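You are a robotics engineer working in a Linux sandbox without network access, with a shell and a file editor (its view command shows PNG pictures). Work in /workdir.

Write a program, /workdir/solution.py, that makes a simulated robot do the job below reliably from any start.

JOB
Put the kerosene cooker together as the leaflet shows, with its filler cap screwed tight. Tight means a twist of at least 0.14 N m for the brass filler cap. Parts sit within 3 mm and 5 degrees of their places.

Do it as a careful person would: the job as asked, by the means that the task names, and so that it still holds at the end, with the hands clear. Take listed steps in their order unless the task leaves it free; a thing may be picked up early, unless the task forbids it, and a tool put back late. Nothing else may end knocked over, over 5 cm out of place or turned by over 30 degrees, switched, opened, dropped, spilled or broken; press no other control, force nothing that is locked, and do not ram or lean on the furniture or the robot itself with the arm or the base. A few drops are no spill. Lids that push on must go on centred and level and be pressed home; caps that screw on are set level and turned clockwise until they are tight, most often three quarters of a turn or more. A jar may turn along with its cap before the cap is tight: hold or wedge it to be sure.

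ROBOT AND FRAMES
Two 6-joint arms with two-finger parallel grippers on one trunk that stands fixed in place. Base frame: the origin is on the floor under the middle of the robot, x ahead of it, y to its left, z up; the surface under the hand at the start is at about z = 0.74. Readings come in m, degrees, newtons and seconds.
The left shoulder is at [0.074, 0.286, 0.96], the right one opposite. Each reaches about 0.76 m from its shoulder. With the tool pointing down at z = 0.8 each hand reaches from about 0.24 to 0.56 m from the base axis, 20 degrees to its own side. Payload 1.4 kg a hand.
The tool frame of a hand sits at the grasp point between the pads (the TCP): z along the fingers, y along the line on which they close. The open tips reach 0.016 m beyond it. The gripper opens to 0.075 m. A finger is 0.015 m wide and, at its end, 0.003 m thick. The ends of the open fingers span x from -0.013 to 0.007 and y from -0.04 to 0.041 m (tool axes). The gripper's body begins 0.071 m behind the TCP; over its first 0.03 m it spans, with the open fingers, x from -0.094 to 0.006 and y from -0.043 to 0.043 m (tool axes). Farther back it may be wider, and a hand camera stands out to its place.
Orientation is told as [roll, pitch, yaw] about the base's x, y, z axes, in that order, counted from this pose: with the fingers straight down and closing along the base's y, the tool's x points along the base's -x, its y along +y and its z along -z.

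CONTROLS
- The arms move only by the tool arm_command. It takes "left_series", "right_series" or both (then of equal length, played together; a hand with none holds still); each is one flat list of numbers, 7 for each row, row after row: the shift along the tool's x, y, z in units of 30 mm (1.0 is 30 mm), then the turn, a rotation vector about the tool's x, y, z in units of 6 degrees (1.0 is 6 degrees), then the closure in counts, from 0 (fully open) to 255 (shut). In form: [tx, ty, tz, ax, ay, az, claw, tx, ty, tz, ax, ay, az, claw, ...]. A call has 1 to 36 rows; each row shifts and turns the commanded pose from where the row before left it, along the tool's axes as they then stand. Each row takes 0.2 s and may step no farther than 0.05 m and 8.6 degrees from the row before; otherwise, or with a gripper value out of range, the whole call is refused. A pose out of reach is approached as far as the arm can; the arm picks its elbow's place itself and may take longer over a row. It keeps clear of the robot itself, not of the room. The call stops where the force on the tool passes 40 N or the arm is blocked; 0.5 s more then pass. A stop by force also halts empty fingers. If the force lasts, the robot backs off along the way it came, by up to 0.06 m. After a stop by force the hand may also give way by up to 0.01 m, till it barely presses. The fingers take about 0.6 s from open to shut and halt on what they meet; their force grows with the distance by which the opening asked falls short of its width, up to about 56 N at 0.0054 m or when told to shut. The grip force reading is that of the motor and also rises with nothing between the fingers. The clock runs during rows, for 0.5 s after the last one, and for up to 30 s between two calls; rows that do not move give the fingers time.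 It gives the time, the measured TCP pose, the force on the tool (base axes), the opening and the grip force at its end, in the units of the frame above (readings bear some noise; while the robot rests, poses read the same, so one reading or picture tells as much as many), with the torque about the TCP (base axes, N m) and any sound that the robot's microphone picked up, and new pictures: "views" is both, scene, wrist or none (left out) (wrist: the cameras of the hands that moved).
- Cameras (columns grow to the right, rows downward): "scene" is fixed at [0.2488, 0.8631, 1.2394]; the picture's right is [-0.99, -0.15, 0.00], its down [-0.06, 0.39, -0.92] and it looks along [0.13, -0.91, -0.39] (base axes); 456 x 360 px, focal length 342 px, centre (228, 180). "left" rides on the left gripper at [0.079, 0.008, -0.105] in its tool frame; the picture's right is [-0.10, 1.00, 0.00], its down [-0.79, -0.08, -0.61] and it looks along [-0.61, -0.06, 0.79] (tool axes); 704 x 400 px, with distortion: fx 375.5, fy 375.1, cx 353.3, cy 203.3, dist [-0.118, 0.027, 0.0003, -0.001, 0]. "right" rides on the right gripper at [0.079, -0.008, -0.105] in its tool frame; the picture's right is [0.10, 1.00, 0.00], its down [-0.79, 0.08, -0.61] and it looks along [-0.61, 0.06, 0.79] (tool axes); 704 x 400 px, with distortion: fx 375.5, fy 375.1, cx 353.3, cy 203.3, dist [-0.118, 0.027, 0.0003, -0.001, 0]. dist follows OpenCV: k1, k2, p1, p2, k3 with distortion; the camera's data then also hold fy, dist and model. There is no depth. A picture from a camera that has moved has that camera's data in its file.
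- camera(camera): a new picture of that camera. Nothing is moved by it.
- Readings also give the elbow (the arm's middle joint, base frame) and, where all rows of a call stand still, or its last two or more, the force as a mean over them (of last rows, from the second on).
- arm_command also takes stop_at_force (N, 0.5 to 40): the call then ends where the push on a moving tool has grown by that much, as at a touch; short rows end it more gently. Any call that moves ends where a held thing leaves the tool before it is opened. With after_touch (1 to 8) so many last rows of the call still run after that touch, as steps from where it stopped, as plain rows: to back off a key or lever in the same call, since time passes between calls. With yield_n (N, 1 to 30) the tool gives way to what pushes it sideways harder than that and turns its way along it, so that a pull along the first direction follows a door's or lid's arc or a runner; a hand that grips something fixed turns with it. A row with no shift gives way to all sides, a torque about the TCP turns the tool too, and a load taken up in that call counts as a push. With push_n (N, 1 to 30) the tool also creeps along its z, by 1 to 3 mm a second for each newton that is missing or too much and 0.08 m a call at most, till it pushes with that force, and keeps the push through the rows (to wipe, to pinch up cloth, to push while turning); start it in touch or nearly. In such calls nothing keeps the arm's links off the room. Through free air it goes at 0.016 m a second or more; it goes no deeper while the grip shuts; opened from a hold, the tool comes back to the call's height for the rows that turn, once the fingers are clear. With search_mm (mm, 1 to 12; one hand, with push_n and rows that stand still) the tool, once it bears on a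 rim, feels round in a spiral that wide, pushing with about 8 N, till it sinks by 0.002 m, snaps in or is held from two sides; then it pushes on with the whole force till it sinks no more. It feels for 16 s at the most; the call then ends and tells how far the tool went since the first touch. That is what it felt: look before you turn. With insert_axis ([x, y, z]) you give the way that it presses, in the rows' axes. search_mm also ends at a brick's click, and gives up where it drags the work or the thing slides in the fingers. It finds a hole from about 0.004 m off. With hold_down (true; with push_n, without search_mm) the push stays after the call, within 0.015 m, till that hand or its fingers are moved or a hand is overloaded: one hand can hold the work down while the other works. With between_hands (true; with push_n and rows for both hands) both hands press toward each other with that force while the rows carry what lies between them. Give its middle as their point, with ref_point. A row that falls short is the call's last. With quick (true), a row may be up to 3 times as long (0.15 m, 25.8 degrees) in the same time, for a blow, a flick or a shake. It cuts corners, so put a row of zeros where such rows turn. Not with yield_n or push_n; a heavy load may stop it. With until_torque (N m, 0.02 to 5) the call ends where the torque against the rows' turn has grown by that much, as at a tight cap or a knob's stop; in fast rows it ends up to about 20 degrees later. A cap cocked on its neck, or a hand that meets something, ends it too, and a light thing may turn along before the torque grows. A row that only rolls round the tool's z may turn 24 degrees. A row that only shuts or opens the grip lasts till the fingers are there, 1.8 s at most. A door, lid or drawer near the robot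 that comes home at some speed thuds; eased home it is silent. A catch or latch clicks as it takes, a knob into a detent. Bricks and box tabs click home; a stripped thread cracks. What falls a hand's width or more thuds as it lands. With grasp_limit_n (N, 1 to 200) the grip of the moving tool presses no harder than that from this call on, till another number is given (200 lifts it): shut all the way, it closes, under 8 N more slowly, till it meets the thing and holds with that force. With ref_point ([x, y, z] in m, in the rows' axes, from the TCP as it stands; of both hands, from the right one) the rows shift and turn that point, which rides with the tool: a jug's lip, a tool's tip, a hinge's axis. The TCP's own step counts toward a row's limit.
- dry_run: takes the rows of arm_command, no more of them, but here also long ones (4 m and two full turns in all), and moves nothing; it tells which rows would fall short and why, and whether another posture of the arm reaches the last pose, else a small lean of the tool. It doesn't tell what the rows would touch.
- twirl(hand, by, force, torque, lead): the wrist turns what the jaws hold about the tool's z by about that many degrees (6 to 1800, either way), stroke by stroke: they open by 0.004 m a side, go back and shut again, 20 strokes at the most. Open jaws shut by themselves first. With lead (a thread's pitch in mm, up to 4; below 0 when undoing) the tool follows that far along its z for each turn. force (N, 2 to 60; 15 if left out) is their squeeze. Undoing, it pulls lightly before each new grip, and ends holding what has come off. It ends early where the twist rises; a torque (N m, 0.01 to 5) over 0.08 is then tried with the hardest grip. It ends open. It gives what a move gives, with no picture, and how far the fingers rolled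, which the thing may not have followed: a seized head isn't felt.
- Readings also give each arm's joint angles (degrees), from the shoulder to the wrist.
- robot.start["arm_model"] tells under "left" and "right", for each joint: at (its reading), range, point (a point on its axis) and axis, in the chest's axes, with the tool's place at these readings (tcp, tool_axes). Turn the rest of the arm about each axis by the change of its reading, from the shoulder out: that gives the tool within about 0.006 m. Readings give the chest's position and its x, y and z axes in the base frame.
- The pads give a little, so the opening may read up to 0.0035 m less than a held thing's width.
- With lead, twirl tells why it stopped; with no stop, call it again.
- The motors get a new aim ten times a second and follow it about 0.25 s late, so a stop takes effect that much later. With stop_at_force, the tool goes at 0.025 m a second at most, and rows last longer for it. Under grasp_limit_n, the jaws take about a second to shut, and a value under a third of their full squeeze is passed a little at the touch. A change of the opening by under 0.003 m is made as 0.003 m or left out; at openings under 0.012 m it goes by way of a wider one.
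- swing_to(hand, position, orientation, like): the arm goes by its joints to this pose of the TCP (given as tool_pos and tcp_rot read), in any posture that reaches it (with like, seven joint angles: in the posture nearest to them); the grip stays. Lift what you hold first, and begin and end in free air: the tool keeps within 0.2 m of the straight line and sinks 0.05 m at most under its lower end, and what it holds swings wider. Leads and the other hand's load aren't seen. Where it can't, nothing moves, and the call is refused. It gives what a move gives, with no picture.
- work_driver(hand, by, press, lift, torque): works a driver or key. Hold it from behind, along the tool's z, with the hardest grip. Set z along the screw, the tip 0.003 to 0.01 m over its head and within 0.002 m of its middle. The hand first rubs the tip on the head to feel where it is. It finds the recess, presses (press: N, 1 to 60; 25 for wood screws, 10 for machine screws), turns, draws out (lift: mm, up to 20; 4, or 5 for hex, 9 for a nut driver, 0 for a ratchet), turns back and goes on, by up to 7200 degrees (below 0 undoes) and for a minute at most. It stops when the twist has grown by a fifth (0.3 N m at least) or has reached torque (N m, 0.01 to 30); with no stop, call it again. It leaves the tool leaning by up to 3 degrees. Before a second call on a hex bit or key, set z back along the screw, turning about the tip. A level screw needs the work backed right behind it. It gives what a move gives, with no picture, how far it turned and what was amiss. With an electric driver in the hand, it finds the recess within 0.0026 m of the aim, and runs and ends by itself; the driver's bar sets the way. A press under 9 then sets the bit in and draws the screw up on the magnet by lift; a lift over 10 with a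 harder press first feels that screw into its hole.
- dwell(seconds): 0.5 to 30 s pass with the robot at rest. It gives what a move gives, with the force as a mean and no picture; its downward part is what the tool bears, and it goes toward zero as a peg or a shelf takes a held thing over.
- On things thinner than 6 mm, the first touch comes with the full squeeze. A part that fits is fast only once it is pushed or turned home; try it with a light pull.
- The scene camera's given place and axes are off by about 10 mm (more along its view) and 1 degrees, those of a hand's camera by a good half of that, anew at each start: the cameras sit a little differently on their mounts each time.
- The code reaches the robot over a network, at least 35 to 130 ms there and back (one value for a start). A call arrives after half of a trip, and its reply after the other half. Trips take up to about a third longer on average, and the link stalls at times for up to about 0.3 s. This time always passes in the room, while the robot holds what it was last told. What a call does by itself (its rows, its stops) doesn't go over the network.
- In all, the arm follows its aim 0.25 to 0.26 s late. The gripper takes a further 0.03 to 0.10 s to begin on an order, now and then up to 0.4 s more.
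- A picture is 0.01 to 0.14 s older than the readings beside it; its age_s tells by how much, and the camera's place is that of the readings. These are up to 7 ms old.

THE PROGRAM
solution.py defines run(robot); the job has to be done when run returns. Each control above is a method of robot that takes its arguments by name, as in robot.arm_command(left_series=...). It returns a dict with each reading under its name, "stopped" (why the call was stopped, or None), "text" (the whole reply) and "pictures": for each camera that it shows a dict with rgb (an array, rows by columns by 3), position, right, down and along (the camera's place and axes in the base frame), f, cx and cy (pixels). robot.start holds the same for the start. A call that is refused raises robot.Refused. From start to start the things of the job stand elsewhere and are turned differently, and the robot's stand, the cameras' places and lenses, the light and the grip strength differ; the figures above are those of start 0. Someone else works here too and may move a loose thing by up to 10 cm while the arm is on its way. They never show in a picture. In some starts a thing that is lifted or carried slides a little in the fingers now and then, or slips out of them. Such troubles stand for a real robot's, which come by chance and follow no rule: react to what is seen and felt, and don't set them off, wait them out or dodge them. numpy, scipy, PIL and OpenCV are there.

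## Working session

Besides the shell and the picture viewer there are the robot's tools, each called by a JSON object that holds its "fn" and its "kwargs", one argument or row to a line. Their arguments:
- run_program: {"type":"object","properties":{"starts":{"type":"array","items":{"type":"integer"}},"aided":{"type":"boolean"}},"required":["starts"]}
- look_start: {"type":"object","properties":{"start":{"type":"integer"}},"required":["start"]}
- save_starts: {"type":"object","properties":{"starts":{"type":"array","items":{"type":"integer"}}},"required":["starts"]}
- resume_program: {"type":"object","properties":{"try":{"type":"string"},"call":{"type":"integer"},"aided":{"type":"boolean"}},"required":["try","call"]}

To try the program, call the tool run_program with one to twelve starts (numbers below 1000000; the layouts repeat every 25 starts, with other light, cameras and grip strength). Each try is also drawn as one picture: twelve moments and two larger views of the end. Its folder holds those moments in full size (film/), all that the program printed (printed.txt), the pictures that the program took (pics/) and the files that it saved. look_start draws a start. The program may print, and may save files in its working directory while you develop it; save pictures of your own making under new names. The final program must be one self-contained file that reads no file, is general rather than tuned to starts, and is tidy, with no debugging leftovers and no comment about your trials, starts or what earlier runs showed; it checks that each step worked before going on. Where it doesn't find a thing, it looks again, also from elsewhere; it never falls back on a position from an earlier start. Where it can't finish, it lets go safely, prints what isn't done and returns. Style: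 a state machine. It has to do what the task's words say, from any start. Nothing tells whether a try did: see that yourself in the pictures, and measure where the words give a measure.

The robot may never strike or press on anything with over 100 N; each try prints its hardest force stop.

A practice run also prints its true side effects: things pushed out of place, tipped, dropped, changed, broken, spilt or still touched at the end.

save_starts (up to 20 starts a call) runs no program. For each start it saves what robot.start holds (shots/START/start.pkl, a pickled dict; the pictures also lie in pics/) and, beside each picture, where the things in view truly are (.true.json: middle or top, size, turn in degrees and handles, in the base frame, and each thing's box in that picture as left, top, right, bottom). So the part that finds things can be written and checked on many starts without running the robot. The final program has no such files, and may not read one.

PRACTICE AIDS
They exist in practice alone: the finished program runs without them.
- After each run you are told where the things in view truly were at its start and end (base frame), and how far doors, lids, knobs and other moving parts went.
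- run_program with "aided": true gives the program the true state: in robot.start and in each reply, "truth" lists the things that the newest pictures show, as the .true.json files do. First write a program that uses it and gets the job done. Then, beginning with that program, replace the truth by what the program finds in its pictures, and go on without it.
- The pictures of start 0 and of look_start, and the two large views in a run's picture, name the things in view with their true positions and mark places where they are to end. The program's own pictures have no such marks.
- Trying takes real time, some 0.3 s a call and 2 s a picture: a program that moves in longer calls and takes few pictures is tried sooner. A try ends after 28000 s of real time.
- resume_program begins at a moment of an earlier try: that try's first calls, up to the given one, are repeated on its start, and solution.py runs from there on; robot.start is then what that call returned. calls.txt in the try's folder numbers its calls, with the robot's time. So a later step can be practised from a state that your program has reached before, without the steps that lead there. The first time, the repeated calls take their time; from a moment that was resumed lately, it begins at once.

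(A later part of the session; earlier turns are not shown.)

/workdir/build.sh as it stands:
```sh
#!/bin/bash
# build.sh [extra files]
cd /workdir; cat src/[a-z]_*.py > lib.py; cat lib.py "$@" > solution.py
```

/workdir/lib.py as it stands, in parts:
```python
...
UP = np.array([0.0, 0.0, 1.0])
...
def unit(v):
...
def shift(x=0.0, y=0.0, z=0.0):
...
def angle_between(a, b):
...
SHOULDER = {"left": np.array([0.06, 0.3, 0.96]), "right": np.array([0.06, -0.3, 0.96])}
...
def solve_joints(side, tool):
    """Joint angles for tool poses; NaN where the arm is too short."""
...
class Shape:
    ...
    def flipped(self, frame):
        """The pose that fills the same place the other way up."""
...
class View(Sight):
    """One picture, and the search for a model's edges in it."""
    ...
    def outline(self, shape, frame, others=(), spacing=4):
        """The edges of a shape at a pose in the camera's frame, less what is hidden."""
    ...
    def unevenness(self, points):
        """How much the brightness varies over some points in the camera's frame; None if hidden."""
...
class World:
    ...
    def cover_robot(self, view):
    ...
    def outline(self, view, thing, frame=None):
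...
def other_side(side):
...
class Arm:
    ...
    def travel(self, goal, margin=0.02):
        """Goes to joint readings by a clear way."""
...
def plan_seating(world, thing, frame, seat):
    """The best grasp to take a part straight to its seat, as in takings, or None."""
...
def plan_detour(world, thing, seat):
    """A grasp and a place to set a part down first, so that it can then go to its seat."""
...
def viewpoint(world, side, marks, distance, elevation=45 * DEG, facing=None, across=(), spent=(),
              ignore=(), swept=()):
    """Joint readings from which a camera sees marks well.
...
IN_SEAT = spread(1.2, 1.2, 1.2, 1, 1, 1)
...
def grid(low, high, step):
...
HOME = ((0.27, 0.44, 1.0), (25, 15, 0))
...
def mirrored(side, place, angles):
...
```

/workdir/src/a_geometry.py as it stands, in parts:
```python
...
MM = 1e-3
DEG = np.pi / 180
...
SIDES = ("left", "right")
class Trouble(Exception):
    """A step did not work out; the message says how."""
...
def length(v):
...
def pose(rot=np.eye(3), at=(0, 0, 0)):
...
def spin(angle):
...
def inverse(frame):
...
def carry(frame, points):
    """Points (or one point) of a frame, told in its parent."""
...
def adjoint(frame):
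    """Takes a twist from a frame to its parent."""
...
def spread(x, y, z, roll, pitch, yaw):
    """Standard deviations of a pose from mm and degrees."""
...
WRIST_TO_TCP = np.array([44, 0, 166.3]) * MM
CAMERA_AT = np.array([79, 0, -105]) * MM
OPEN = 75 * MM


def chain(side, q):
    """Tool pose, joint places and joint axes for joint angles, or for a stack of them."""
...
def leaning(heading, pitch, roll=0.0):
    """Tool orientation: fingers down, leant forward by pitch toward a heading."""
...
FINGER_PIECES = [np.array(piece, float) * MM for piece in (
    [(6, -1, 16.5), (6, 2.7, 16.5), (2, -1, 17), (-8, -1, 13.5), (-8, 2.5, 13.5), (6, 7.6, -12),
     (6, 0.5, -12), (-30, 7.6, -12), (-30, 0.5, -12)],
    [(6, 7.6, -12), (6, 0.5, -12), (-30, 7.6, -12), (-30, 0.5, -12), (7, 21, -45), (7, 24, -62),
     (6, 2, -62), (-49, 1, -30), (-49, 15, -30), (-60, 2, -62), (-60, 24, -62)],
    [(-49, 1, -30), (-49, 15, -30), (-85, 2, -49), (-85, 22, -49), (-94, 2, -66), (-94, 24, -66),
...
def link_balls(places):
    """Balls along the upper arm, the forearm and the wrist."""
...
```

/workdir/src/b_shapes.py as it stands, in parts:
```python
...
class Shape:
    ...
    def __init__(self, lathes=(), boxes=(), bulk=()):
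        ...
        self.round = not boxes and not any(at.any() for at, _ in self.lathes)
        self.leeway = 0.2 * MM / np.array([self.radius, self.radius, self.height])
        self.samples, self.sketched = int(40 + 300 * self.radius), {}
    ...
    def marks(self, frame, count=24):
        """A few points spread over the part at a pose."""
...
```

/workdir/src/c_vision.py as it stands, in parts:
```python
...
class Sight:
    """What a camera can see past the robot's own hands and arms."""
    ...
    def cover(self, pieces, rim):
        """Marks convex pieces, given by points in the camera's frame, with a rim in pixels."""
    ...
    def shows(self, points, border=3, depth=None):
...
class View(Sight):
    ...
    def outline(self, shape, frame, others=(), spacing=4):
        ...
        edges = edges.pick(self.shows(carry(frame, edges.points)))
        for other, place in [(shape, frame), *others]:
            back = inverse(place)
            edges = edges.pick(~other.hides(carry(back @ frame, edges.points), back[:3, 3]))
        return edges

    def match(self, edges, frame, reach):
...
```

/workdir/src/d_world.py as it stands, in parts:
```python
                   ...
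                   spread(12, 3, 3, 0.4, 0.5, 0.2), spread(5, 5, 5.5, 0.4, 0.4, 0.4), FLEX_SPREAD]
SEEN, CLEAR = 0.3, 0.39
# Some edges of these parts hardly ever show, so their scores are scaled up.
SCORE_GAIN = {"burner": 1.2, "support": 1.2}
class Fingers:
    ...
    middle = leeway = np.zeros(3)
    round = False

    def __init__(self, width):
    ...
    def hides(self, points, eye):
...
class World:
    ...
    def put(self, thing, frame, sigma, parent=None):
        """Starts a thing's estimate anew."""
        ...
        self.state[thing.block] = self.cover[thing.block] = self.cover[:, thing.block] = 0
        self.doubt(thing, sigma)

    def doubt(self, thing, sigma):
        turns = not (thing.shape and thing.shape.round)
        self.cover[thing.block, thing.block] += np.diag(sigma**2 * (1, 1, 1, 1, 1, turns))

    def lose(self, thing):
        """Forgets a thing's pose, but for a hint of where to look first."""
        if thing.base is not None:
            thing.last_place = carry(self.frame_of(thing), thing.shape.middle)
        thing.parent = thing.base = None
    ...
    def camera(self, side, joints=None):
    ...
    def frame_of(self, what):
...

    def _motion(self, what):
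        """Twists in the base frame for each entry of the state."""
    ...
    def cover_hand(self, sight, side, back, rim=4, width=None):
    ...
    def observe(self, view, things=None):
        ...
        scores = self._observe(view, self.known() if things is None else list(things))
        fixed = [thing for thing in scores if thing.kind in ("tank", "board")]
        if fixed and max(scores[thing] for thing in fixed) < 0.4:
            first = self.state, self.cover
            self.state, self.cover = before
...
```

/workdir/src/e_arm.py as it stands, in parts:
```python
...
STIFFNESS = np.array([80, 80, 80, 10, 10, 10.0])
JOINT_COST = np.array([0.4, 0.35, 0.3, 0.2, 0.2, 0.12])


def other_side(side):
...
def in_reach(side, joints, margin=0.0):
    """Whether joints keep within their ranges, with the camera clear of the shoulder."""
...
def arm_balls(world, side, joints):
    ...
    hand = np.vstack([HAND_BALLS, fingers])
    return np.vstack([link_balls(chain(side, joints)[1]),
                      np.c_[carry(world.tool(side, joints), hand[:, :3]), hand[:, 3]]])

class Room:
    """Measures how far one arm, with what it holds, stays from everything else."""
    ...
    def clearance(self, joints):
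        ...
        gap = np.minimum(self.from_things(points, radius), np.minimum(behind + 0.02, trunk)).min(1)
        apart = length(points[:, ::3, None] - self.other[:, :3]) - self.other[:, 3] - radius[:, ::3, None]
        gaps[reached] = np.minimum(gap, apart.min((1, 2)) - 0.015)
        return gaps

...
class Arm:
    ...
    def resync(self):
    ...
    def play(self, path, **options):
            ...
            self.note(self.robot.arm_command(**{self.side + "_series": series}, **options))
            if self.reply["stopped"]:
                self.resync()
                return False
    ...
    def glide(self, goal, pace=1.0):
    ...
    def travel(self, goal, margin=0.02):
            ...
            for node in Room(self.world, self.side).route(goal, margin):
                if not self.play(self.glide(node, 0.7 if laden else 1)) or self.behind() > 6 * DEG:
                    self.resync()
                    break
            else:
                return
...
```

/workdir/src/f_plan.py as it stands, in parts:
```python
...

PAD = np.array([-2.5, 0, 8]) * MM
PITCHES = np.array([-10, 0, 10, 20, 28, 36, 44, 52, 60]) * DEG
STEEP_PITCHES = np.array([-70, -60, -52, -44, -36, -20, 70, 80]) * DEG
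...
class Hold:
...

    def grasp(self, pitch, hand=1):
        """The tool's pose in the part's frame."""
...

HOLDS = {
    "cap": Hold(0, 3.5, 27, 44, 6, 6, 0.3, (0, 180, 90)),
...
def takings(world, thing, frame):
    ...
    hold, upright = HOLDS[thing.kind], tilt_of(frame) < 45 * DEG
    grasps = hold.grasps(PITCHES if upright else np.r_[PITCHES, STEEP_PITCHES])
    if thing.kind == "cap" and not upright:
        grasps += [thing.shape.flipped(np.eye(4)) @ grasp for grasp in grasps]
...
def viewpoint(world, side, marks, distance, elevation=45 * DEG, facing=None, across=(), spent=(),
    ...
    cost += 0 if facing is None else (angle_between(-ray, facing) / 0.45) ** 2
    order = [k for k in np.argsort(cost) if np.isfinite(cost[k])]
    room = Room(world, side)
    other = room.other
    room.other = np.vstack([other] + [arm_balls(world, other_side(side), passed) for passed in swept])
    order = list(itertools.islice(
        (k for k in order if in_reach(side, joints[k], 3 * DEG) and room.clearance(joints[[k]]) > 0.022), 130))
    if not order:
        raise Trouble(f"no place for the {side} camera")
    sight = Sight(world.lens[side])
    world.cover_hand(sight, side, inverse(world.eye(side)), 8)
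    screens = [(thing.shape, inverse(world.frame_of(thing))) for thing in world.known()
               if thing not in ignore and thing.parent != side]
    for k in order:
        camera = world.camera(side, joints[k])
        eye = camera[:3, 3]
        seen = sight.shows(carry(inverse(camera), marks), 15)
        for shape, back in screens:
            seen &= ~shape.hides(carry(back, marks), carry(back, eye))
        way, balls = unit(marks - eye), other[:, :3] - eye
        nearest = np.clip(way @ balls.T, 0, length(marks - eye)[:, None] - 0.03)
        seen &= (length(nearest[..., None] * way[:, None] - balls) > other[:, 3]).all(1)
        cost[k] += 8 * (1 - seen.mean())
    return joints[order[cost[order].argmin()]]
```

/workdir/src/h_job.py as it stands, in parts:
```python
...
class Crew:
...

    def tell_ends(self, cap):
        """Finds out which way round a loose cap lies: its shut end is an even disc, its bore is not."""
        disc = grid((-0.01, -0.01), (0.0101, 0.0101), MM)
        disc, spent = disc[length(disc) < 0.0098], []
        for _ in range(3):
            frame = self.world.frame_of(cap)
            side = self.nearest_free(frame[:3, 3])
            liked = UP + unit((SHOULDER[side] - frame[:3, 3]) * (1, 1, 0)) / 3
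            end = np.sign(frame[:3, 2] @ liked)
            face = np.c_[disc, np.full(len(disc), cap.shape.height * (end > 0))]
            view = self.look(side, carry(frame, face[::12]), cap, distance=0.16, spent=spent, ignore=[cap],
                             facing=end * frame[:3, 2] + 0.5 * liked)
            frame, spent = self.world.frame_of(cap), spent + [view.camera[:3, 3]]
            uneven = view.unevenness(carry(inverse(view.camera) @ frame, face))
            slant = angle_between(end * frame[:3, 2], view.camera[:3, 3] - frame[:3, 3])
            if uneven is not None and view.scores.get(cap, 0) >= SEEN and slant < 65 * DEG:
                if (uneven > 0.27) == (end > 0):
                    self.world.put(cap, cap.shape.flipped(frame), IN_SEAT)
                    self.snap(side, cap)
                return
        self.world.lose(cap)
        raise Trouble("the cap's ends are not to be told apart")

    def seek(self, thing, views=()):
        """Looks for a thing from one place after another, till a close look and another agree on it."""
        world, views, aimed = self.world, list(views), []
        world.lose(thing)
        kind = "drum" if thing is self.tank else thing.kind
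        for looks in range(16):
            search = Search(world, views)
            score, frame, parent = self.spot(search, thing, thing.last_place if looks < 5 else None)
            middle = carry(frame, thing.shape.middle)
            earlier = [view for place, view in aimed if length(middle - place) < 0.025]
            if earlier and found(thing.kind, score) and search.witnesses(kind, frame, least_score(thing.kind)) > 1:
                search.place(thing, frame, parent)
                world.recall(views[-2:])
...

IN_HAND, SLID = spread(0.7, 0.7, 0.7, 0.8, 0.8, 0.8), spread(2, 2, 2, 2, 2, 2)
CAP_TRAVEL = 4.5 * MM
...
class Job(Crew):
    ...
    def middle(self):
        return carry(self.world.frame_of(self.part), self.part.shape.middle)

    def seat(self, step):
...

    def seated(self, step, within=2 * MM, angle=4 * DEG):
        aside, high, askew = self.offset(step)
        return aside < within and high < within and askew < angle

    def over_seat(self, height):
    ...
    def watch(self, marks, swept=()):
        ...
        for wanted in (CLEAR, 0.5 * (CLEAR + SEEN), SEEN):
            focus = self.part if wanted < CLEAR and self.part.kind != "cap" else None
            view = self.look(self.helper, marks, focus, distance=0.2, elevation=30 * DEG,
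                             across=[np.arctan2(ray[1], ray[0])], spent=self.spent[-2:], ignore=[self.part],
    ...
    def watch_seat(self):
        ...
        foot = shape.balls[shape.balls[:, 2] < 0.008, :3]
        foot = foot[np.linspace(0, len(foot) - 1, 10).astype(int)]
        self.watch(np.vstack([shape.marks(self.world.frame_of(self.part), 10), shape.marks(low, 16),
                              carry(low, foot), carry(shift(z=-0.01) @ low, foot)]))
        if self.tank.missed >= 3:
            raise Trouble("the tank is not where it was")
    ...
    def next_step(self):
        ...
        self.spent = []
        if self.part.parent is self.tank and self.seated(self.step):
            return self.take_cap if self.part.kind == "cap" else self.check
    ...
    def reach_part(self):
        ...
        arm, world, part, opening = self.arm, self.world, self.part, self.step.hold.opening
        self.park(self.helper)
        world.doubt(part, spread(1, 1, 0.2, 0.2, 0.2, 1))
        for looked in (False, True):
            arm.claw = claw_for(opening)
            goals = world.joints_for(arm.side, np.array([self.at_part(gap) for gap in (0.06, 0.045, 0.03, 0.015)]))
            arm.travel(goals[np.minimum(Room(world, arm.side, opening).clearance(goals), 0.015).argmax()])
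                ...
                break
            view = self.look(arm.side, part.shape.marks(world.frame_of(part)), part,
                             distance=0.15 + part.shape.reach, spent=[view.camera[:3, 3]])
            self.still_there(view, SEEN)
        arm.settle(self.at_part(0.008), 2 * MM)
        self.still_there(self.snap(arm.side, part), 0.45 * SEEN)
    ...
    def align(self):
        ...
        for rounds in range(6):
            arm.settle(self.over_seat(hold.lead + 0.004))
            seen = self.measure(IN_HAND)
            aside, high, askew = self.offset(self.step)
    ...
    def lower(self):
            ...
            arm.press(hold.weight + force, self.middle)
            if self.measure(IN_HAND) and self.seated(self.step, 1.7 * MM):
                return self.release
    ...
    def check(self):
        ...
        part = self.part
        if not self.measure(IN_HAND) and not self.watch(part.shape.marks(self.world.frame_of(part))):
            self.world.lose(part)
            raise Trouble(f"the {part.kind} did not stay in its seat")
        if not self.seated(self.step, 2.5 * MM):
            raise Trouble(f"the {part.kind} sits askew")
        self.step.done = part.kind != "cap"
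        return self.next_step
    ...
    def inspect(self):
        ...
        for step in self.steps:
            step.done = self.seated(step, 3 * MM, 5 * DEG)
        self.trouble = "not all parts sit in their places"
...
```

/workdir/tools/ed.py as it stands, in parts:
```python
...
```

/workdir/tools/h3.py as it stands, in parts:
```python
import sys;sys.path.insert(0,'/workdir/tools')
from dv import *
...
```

```bash
cd /workdir/tools && cat > /tmp/e1.py <<'EOF'
import sys;sys.path.insert(0,'/workdir/tools')
from ed import *
# --- arm guard
sub('src/e_arm.py',
("""    return np.vstack([link_balls(chain(side, joints)[1]),
""","""    return np.vstack([link_balls(chain(side, joints)[1]) + (0, 0, 0, LINK_GUARD),
"""),
("JOINT_COST = np.array([0.4, 0.35, 0.3, 0.2, 0.2, 0.12])\n","JOINT_COST = np.array([0.4, 0.35, 0.3, 0.2, 0.2, 0.12])\nLINK_GUARD = 16 * MM\n"),
("""        apart = length(points[:, ::3, None] - self.other[:, :3]) - self.other[:, 3] - radius[:, ::3, None]
        gaps[reached] = np.minimum(gap, apart.min((1, 2)) - 0.015)
""","""        some = np.r_[0:len(self.balls):3, -links.shape[1]:0]
        apart = length(points[:, some, None] - self.other[:, :3]) - self.other[:, 3]
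        apart = apart.min(2) - radius[:, some] - LINK_GUARD * (some < 0)
        gaps[reached] = np.minimum(gap, apart.min(1) - 0.015)
"""),
("""            if self.reply["stopped"]:
""","""            if self.reply["stopped"] or "out of reach" in self.reply["text"]:
"""),
("""                if not self.play(self.glide(node, 0.7 if laden else 1)) or self.behind() > 6 * DEG:
                    self.resync()
                    break
""","""                lag = self.behind() if self.play(self.glide(node, 0.7 if laden else 1)) else np.inf
                if lag > 3 * DEG:
                    self.resync()
                if lag > 6 * DEG:
                    break
"""))
# --- doubt of held things
sub('src/d_world.py',
("""        self.doubt(thing, sigma)

    def doubt(self, thing, sigma):
        turns = not (thing.shape and thing.shape.round)
        self.cover[thing.block, thing.block] += np.diag(sigma**2 * (1, 1, 1, 1, 1, turns))
""","""        self._widen(thing, np.diag(sigma))

    def doubt(self, thing, sigma):
        \"\"\"Makes a thing's pose less sure. What is held mostly slides and swivels along the pads.\"\"\"
        held = thing.parent in SIDES
        ways = adjoint(inverse(thing.base) @ pose(at=PAD)) * ALONG_PADS if held else np.eye(6)
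        self._widen(thing, ways * sigma)

    def _widen(self, thing, ways):
        ways[5] *= not (thing.shape and thing.shape.round)
        self.cover[thing.block, thing.block] += ways @ ways.T
"""),
("SEEN, CLEAR = 0.3, 0.39\n","ALONG_PADS = np.array([1, 0.3, 1, 0.5, 1.3, 0.5])\nSEEN, CLEAR = 0.3, 0.39\n"),
("""        fixed = [thing for thing in scores if thing.kind in ("tank", "board")]
        if fixed and max(scores[thing] for thing in fixed) < 0.4:
""","""        fixed = [score for thing, score in scores.items() if thing.kind in ("tank", "board")]
        loose = [score for thing, score in scores.items() if thing.parent != view.side]
        if max(fixed) < 0.4 if fixed else things is None and max(loose, default=1) < SEEN:
"""))
sub('src/a_geometry.py',("CAMERA_AT = np.array([79, 0, -105]) * MM\n","CAMERA_AT = np.array([79, 0, -105]) * MM\nPAD = np.array([-2.5, 0, 8]) * MM\n"))
sub('src/f_plan.py',("PAD = np.array([-2.5, 0, 8]) * MM\n",""))
# --- slim things
sub('src/c_vision.py',
("""        for other, place in [(shape, frame), *others]:
            back = inverse(place)
            edges = edges.pick(~other.hides(carry(back @ frame, edges.points), back[:3, 3]))
        return edges
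""","""        edges = edges.pick(~shape.hides(edges.points, eye))
        # One side of a slim rod alone is easily taken for another edge.
        sides = [(1.6, 1.6, 1), (-1.6, -1.6, 1)] if shape.slim else [1]
        for (other, place), side in itertools.product(others, sides):
            back = inverse(place)
            edges = edges.pick(~other.hides(carry(back @ frame, edges.points * side), back[:3, 3]))
        return edges
"""))
sub('src/b_shapes.py',("        self.leeway =","        self.slim = self.height > 10 * self.radius\n        self.leeway ="))
sub('src/d_world.py',("    round = False\n","    round = slim = False\n"))
# --- viewpoint
sub('src/f_plan.py',
("""    order = [k for k in np.argsort(cost) if np.isfinite(cost[k])]
    room = Room(world, side)
""","""    fine = in_reach(side, joints, 3 * DEG)
    joints, cost = joints[fine], cost[fine]
    cameras, sight = world.camera(side, joints), Sight(world.lens[side])
    world.cover_hand(sight, side, inverse(world.eye(side)), 8)
    seen = sight.shows(carry(inverse(cameras), marks), 15)
    room = Room(world, side)
"""),
("""    order = list(itertools.islice(
        (k for k in order if in_reach(side, joints[k], 3 * DEG) and room.clearance(joints[[k]]) > 0.022), 130))
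""","""    order = np.argsort(cost - 8 * seen.mean(1))
    order = list(itertools.islice((k for k in order if room.clearance(joints[[k]]) > 0.022), 130))
"""),
("""    sight = Sight(world.lens[side])
    world.cover_hand(sight, side, inverse(world.eye(side)), 8)
    screens =""","""    screens ="""),
("""        camera = world.camera(side, joints[k])
        eye = camera[:3, 3]
        seen = sight.shows(carry(inverse(camera), marks), 15)
        for shape, back in screens:
            seen &= ~shape.hides(carry(back, marks), carry(back, eye))
""","""        eye = cameras[k, :3, 3]
        for shape, back in screens:
            seen[k] &= ~shape.hides(carry(back, marks), carry(back, eye))
"""),
("""        seen &= (length(nearest[..., None] * way[:, None] - balls) > other[:, 3]).all(1)
        cost[k] += 8 * (1 - seen.mean())
    return joints[order[cost[order].argmin()]]
""","""        seen[k] &= (length(nearest[..., None] * way[:, None] - balls) > other[:, 3]).all(1)
    return joints[min(order, key=lambda k: cost[k] - 8 * seen[k].mean())]
"""))
# --- shallow grasps
between('src/f_plan.py',"    def grasp(self, pitch, hand=1):","HOLDS = {",'''    def grasp(self, pitch, hand=1, depth=np.inf):
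        """The tool's pose in the part's frame. The fingers pass its axis by less than a depth."""
        rot, ahead = leaning(hand * np.pi / 2, pitch), hand * np.sign(pitch)
        below = max(8.5 * (np.cos(pitch) + np.sin(pitch)), 5.4 * np.cos(pitch) - 5.1 * np.sin(pitch))
        past = (ahead * (FINGER_PIECES[0][:5] - PAD) @ rot[1]).max()
        pads = pose(rot, (self.radius, -ahead * max(past - depth, 0), self.tip + below * MM))
        return spin(self.bearing) @ pads @ pose(at=-PAD * (pitch != 0, 1, 1))

    def grasps(self, pitches, depth=np.inf):
        hands = (1, -1) if self.radius else (1,)
        return [self.grasp(pitch, hand, depth) for pitch in pitches for hand in hands]


''')
sub('src/f_plan.py',
("""    grasps = hold.grasps(PITCHES if upright else np.r_[PITCHES, STEEP_PITCHES])
""","""    grasps = hold.grasps(PITCHES)
    if not upright:
        grasps = hold.grasps(np.r_[PITCHES, STEEP_PITCHES], thing.shape.radius - MM)
        frame = frame @ spin(-np.arctan2(frame[2, 0], frame[2, 1]) * thing.shape.round)
"""))
# --- job
sub('src/h_job.py',
("IN_HAND, SLID = spread(0.7, 0.7, 0.7, 0.8, 0.8, 0.8), spread(2, 2, 2, 2, 2, 2)","IN_HAND, SLID = spread(0.5, 0.5, 0.5, 0.5, 0.5, 0.5), spread(2, 2, 2, 2, 2, 2)"),
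("""    def seated(self, step, within=2 * MM, angle=4 * DEG):
        aside, high, askew = self.offset(step)
        return aside < within and high < within and askew < angle
""","""    def seated(self, step, within=1.8 * MM):
        \"\"\"Whether a part is down in its seat. One that is not centred rides high on the seat's rim.\"\"\"
        aside, high, askew = self.offset(step)
        return aside < 4 * MM and high < within and askew < 4 * DEG
"""),
("self.seated(self.step, 1.7 * MM):","self.seated(self.step):"),
("step.done = self.seated(step, 3 * MM, 5 * DEG)","step.done = self.seated(step, 3 * MM)"),
("""        if not self.measure(IN_HAND) and not self.watch(part.shape.marks(self.world.frame_of(part))):
            self.world.lose(part)
            raise Trouble(f"the {part.kind} did not stay in its seat")
        if not self.seated(self.step, 2.5 * MM):
            raise Trouble(f"the {part.kind} sits askew")
""","""        if not (self.measure(IN_HAND) and self.seated(self.step, 2.5 * MM)):
            self.world.doubt(part, IN_SEAT)
            if not (self.watch(part.shape.marks(self.world.frame_of(part))) and self.seated(self.step, 2.5 * MM)):
                self.world.lose(part)
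                raise Trouble(f"the {part.kind} did not stay in its seat")
"""),
("arm.settle(self.over_seat(hold.lead + 0.004))\n","arm.settle(self.over_seat(hold.lead + 0.004), point=self.part.base[:3, 3])\n"),
("""            focus = self.part if wanted < CLEAR and self.part.kind != "cap" else None
""","""            focus = self.part if wanted < CLEAR and self.part.kind != "cap" else None
"""),
("""        foot = foot[np.linspace(0, len(foot) - 1, 10).astype(int)]
""","""        foot = foot[np.linspace(0, len(foot) - 1, 10).astype(int)]
        if shape.slim:
            foot = carry(spin(ANY_WAY[::2]), (0.015, 0, 0.02)) + np.outer(np.arange(12) % 3, (0, 0, 0.03))
"""),
("""            view = self.look(arm.side, part.shape.marks(world.frame_of(part)), part,
                             distance=0.15 + part.shape.reach, spent=[view.camera[:3, 3]])
            self.still_there(view, SEEN)
""","""            view = self.look(self.nearest_free(self.middle), part.shape.marks(world.frame_of(part)), part,
                             distance=0.15 + part.shape.reach, spent=[view.camera[:3, 3]])
            self.still_there(view, SEEN)
"""),
("""        self.park(self.helper)
        world.doubt(part, spread(1, 1, 0.2, 0.2, 0.2, 1))
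        for looked in (False, True):
            arm.claw""","""        world.doubt(part, spread(1, 1, 0.2, 0.2, 0.2, 1))
        for looked in (False, True):
            self.park(self.helper)
            arm.claw"""))
EOF
python3 /tmp/e1.py && cd .. && ./build.sh tools/hook.py && echo ok
```

```text
ok
```

```bash
cd /workdir/tools && cat > /tmp/e2.py <<'EOF'
import sys;sys.path.insert(0,'/workdir/tools')
from ed import *
between('src/h_job.py',"    def tell_ends(self, cap):","    def seek(",'''    def tell_ends(self, cap):
        """Finds out which way round a loose cap lies: its shut end is an even disc, its bore is not."""
        world, spent = self.world, []
        disc = grid((-0.01, -0.01), (0.0101, 0.0101), MM)
        disc = np.pad(disc[length(disc) < 0.0098], ((0, 0), (0, 1)))

        def near_end():
            frame = world.frame_of(cap)
            shut = frame[:3, 2] @ liked > 0
            return shut, carry(frame, disc + shut * cap.shape.height * UP), (2 * shut - 1) * frame[:3, 2]

        def turn_round():
            world.put(cap, cap.shape.flipped(world.frame_of(cap)), IN_SEAT)
            return self.snap(side, cap)

        for _ in range(3):
            side = self.nearest_free(world.middle(cap))
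            liked = UP + unit((SHOULDER[side] - world.middle(cap)) * (1, 1, 0)) / 3
            _, face, outward = near_end()
            view = self.look(side, face[::12], cap, distance=0.16, facing=outward + liked / 2,
                             spent=spent, ignore=[cap])
            if view.scores.get(cap, 0) < SEEN:
                view = turn_round()
            shut, face, outward = near_end()
            spent.append(view.camera[:3, 3])
            uneven = view.unevenness(carry(inverse(view.camera), face))
            slant = angle_between(outward, spent[-1] - face.mean(0))
            if uneven is not None and view.scores.get(cap, 0) >= SEEN and slant < 65 * DEG:
                if (uneven > 0.27) == shut:
                    turn_round()
                return
        world.lose(cap)
        raise Trouble("the cap's ends are not to be told apart")

''')
sub('src/d_world.py',("""    def _motion(self, what):""","""    def middle(self, thing):
        return carry(self.frame_of(thing), thing.shape.middle)

    def _motion(self, what):"""),
("thing.last_place = carry(self.frame_of(thing), thing.shape.middle)","thing.last_place = self.middle(thing)"))
sub('src/h_job.py',("        return carry(self.world.frame_of(self.part), self.part.shape.middle)\n","        return self.world.middle(self.part)\n"))
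EOF
python3 /tmp/e2.py && cd .. && ./build.sh tools/hook.py && cd tools && export OMP_NUM_THREADS=1 && python3 l1.py && python3 r7.py 021_start2:149 021_start2:151 021_start2:165 021_start2:186 021_start10:150 021_start10:169 021_start10:180 021_start1:161
```

```text
tank (array([491.94,  67.68, 752.09]), array([-0.,  0.,  1.]))
board (array([452.14,  67.14, 751.91]), array([0., 0., 1.]))
cap (array([415.8 ,  68.55, 812.69]), array([-0.  ,  0.01,  1.  ]))
burner (array([491.47,  68.53, 807.26]), array([0., 0., 1.]))
inner sleeve (array([491.49,  67.63, 851.28]), array([0., 0., 1.]))
outer sleeve (array([490.74,  69.  , 850.38]), array([0., 0., 1.]))
jacket (array([490.78,  69.03, 851.16]), array([0., 0., 1.]))
leg (array([ 520.76, -136.73,  758.73]), array([-0.73, -0.69,  0.01]))
leg (array([437.65, 123.68, 809.25]), array([-0.02, -0.01,  1.  ]))
leg (array([546.33,  12.02, 808.97]), array([0.02, 0.02, 1.  ]))
leg (array([435.84,  13.62, 809.08]), array([ 0.02, -0.01,  1.  ]))
support (array([ 594.04, -144.96,  751.24]), array([ 0., -0.,  1.]))
0.7 right rel pitch 70 tool z [ 0.24  0.23 -0.94] places 2
0.8 right rel pitch 60 tool z [ 0.36  0.34 -0.87] places 4
1.0 right rel pitch 52 tool z [ 0.44  0.42 -0.79] places 3
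left {10: inf, 20: inf, 28: 0.4, 36: 0.1, 44: 0.2, 52: 0.3, 60: 0.4, 70: 0.5, 80: 0.6}
right {10: inf, 20: inf, 28: inf, 36: inf, 44: inf, 52: inf, 60: inf, 70: inf, 80: inf}
```

View /workdir/v/a.png

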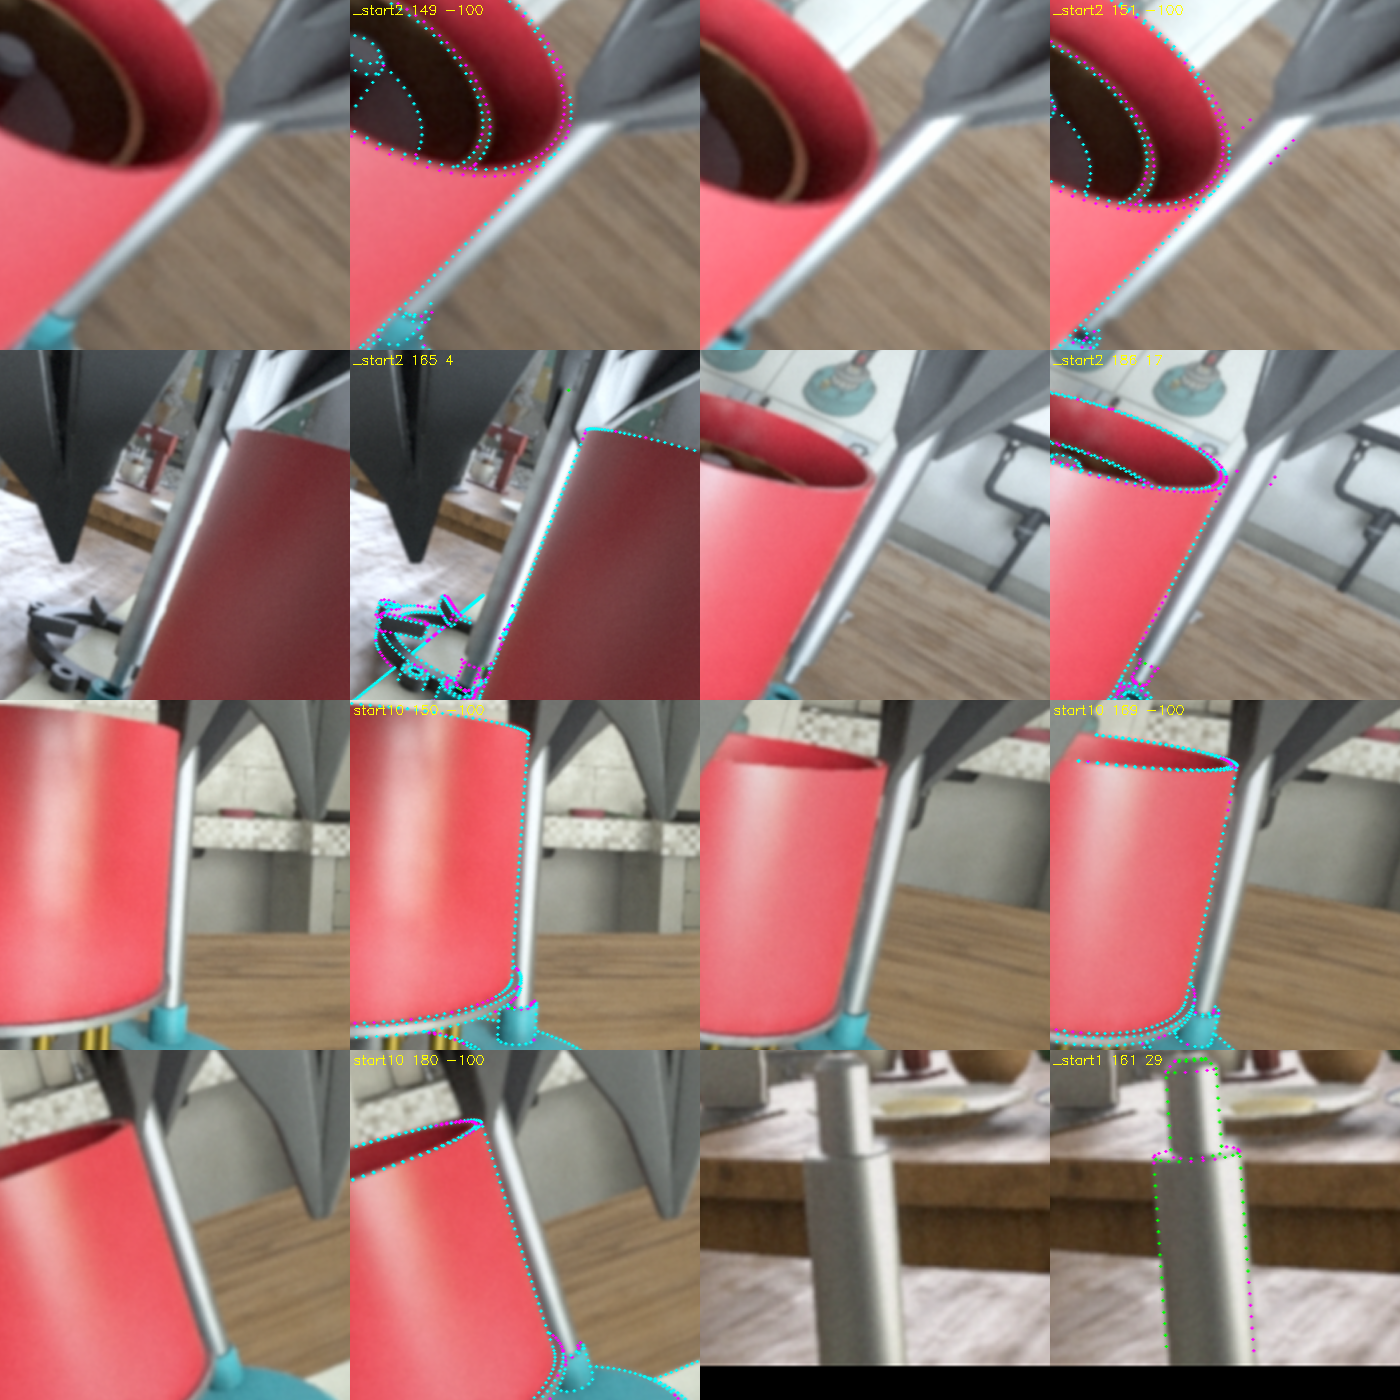

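```bash
cd /workdir/tools && cat > v1.py <<'EOF'
# v1.py run:k ... : new helper viewpoints for a held leg
from dv import *
class R: pass
for a in sys.argv[1:]:
    r,k=a.split(':');k=int(k);log=load(r);w,v,sc=rebuild(log,k,post=False)
    leg=[t for t in w.things if t.parent in SIDES][0];side=leg.parent;helper=other_side(side);tank=w.things[0]
    F=w.frame_of(leg);shape=leg.shape
    foot=carry(spin(ANY_WAY[::2]),(0.015,0,0.02))+np.outer(np.arange(12)%3,(0,0,0.03))
    marks=np.vstack([shape.marks(F,10),shape.marks(F,16),carry(F,foot),carry(shift(z=-0.01)@F,foot)])
    ray=w.camera(side)[:3,2];own=np.arctan2(ray[1],ray[0]);spent=[]
    print(a,side,'leg',F[:3,3]*1e3,'tank',w.frame_of(tank)[:3,3]*1e3,'own bearing %.0f'%(own/DEG))
    w.joints[helper]=solve_joints(helper,mirrored(helper,*HOME))
    for n in range(3):
        q=viewpoint(w,helper,marks,.2,30*DEG,across=[own],spent=spent[-2:],ignore=[leg]);w.joints[helper]=q
        u=View(pic(log['pics'][k]),helper,q);w.cover_robot(u);cam=w.camera(helper);spent.append(cam[:3,3])
        e=w.outline(u,leg);d=w.middle(leg)-cam[:3,3]
        print('   bearing %.0f elev %.0f dist %.0f samples %d low %d'%(np.arctan2(d[1],d[0])/DEG,np.arcsin(-d[2]/length(d))/DEG,length(d)*1e3,len(e),(e.points[:,2]<.04).sum()),cam[:3,3]*1e3)
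EOF
export OMP_NUM_THREADS=1; python3 v1.py 021_start2:149 021_start2:186 021_start10:150 021_start10:180 021_start1:165 021_start14:112 020_start17:106
```

```text
021_start2:149 right leg [504.19   7.1  808.03] tank [440.79  51.79 751.99] own bearing 57
   bearing -85 elev 25 dist 292 samples 65 low 19 [ 481.49  270.57 1006.13]
   bearing -88 elev 7 dist 221 samples 86 low 25 [495.03 226.39 908.67]
   bearing 12 elev 7 dist 265 samples 61 low 12 [247.6  -49.76 914.94]
021_start2:186 right leg [502.35   6.32 830.46] tank [440.75  51.76 751.95] own bearing 57
   bearing -85 elev 25 dist 292 samples 30 low 23 [ 479.54  269.54 1028.55]
   bearing -88 elev 7 dist 221 samples 107 low 50 [493.08 225.36 931.09]
   bearing 12 elev 7 dist 265 samples 90 low 42 [245.65 -50.79 937.36]
021_start10:150 right leg [554.92  15.9  808.73] tank [498.95  70.66 752.23] own bearing 33
   bearing -101 elev 46 dist 321 samples 61 low 22 [ 597.05  233.89 1113.6 ]
   bearing -5 elev 24 dist 265 samples 0 low 0 [313.28  38.05 991.49]
   bearing -96 elev 7 dist 294 samples 1 low 1 [585.24 305.24 919.63]
021_start10:180 right leg [555.03  15.85 809.07] tank [498.95  70.63 752.24] own bearing 33
   bearing -101 elev 46 dist 321 samples 61 low 22 [ 597.35  233.84 1113.94]
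   bearing -5 elev 24 dist 265 samples 0 low 0 [313.58  38.   991.84]
   bearing -96 elev 7 dist 294 samples 2 low 2 [585.54 305.19 919.97]Traceback (most recent call last):
  File "/workdir/tools/v1.py", line 6, in <module>
    leg=[t for t in w.things if t.parent in SIDES][0];side=leg.parent;helper=other_side(side);tank=w.things[0]
        ~~~~~~~~~~~~~~~~~~~~~~~~~~~~~~~~~~~~~~~~~~^^^
IndexError: list index out of range
```

```bash
cd /workdir/tools && cat > /tmp/e3.py <<'EOF'
import sys;sys.path.insert(0,'/workdir/tools')
from ed import *
between('src/h_job.py',"    def watch(self, marks, swept=()):","    def watch_seat(",'''    def watch(self, marks, swept=()):
        """Has the helper look at the part and the tank from a new place, across the other's line of sight."""
        ray, tried = self.world.camera(self.arm.side)[:3, 2], []
        for wanted in (CLEAR, 0.5 * (CLEAR + SEEN), SEEN):
            focus = self.part if wanted < CLEAR and self.part.kind != "cap" else None
            view = self.look(self.helper, marks, focus, distance=0.2, elevation=30 * DEG,
                             across=[np.arctan2(ray[1], ray[0])], spent=self.spent[-2:], ignore=[self.part],
                             swept=swept)
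            self.spent.append(view.camera[:3, 3])
            anchored = any(score >= SEEN and thing is not self.part and self.tank in (thing, thing.parent)
                           for thing, score in view.scores.items())
            tried.append((anchored * view.scores.get(self.part, 0), view.joints))
            score, joints = max(tried, key=lambda pair: pair[0])
            if score >= wanted:
                if joints is not view.joints:
                    self.arms[self.helper].travel(joints)
                return True
        return False

''')
EOF
python3 /tmp/e3.py; cd ..; ./build.sh tools/hook.py; cd tools; cat >> l1.py <<'EOF'
seat=[s for s in seats if s[0,3]>.5 and s[1,3]>.1][0]
t=time.time();print(plan_seating(w,leg,w.frame_of(leg),seat))
c,side,tu,g,pl=plan_detour(w,leg,seat);print(c,side,'rel',np.arctan2(-g[1,2],-g[2,2])/DEG,'place',carry(pl,leg.shape.middle)*1e3,pl[:3,2],time.time()-t)
EOF
export OMP_NUM_THREADS=1; python3 l1.py | tail -8
```

```text
support (array([ 594.04, -144.96,  751.24]), array([ 0., -0.,  1.]))
0.7 right rel pitch 70 tool z [ 0.24  0.23 -0.94] places 2
0.8 right rel pitch 60 tool z [ 0.36  0.34 -0.87] places 4
1.0 right rel pitch 52 tool z [ 0.44  0.42 -0.79] places 3
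left {10: inf, 20: inf, 28: 0.4, 36: 0.1, 44: 0.2, 52: 0.3, 60: 0.4, 70: 0.5, 80: 0.6}
right {10: inf, 20: inf, 28: inf, 36: inf, 44: inf, 52: inf, 60: inf, 70: inf, 80: inf}
None
1.3672407835253035 right rel 59.99999999999999 place [368.03 248.03 759.43] [-0.71 -0.71  0.  ] 3.4221549034118652
```

```bash
cd /workdir/tools && export OMP_NUM_THREADS=1 && (python3 fake.py 1 3 5 7 > /tmp/f1.txt 2>&1 & python3 fake.py 18 4 11 19 > /tmp/f2.txt 2>&1; wait; cat /tmp/f1.txt /tmp/f2.txt)
```

```text
== 1
  set at [ 340.  -100.   766.9] 99.99804558989239
The cooker is assembled, its cap tight.
c444 p137 t908 cpu29 []
cap:r136 cap:r60 bur:l28 inn:l36 out:l44 jac:l44 leg:l60 leg:r36 leg:r36 leg:r20 sup:r36 cpu 32
== 3
The cooker is assembled, its cap tight.
c426 p132 t842 cpu55 []
cap:r10 bur:l28 inn:l28 out:l36 jac:l36 leg:r10 leg:r20 leg:r10 leg:r10 sup:r20 cpu 27
== 5
The cooker is assembled, its cap tight.
c421 p132 t855 cpu83 []
cap:r10 bur:l10 inn:l20 out:l28 jac:l28 leg:r36 leg:r28 leg:r20 leg:r28 sup:r28 cpu 30
== 7
The cooker is assembled, its cap tight.
c420 p132 t857 cpu105 []
cap:l36 bur:l10 inn:l20 out:l28 jac:l28 leg:l44 leg:r44 leg:r44 leg:r28 sup:r44 cpu 23
== 18
The cooker is assembled, its cap tight.
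c425 p132 t854 cpu22 []
cap:l36 bur:l20 inn:l20 out:l28 jac:l28 leg:l52 leg:r44 leg:r28 leg:r44 sup:r44 cpu 23
== 4
The cooker is assembled, its cap tight.
c427 p132 t867 cpu49 []
cap:r10 bur:l10 inn:l20 out:l20 jac:l20 leg:l44 leg:r36 leg:r36 leg:r20 sup:l28 cpu 30
== 11
The cooker is assembled, its cap tight.
c426 p132 t857 cpu74 []
cap:r0 bur:r10 inn:l36 out:l36 jac:r28 leg:r28 leg:r20 leg:r20 leg:r10 sup:r20 cpu 25
== 19
The cooker is assembled, its cap tight.
c422 p132 t848 cpu99 []
cap:r36 bur:l20 inn:l20 out:l28 jac:l28 leg:l44 leg:r44 leg:r28 leg:r44 sup:r44 cpu 27
```

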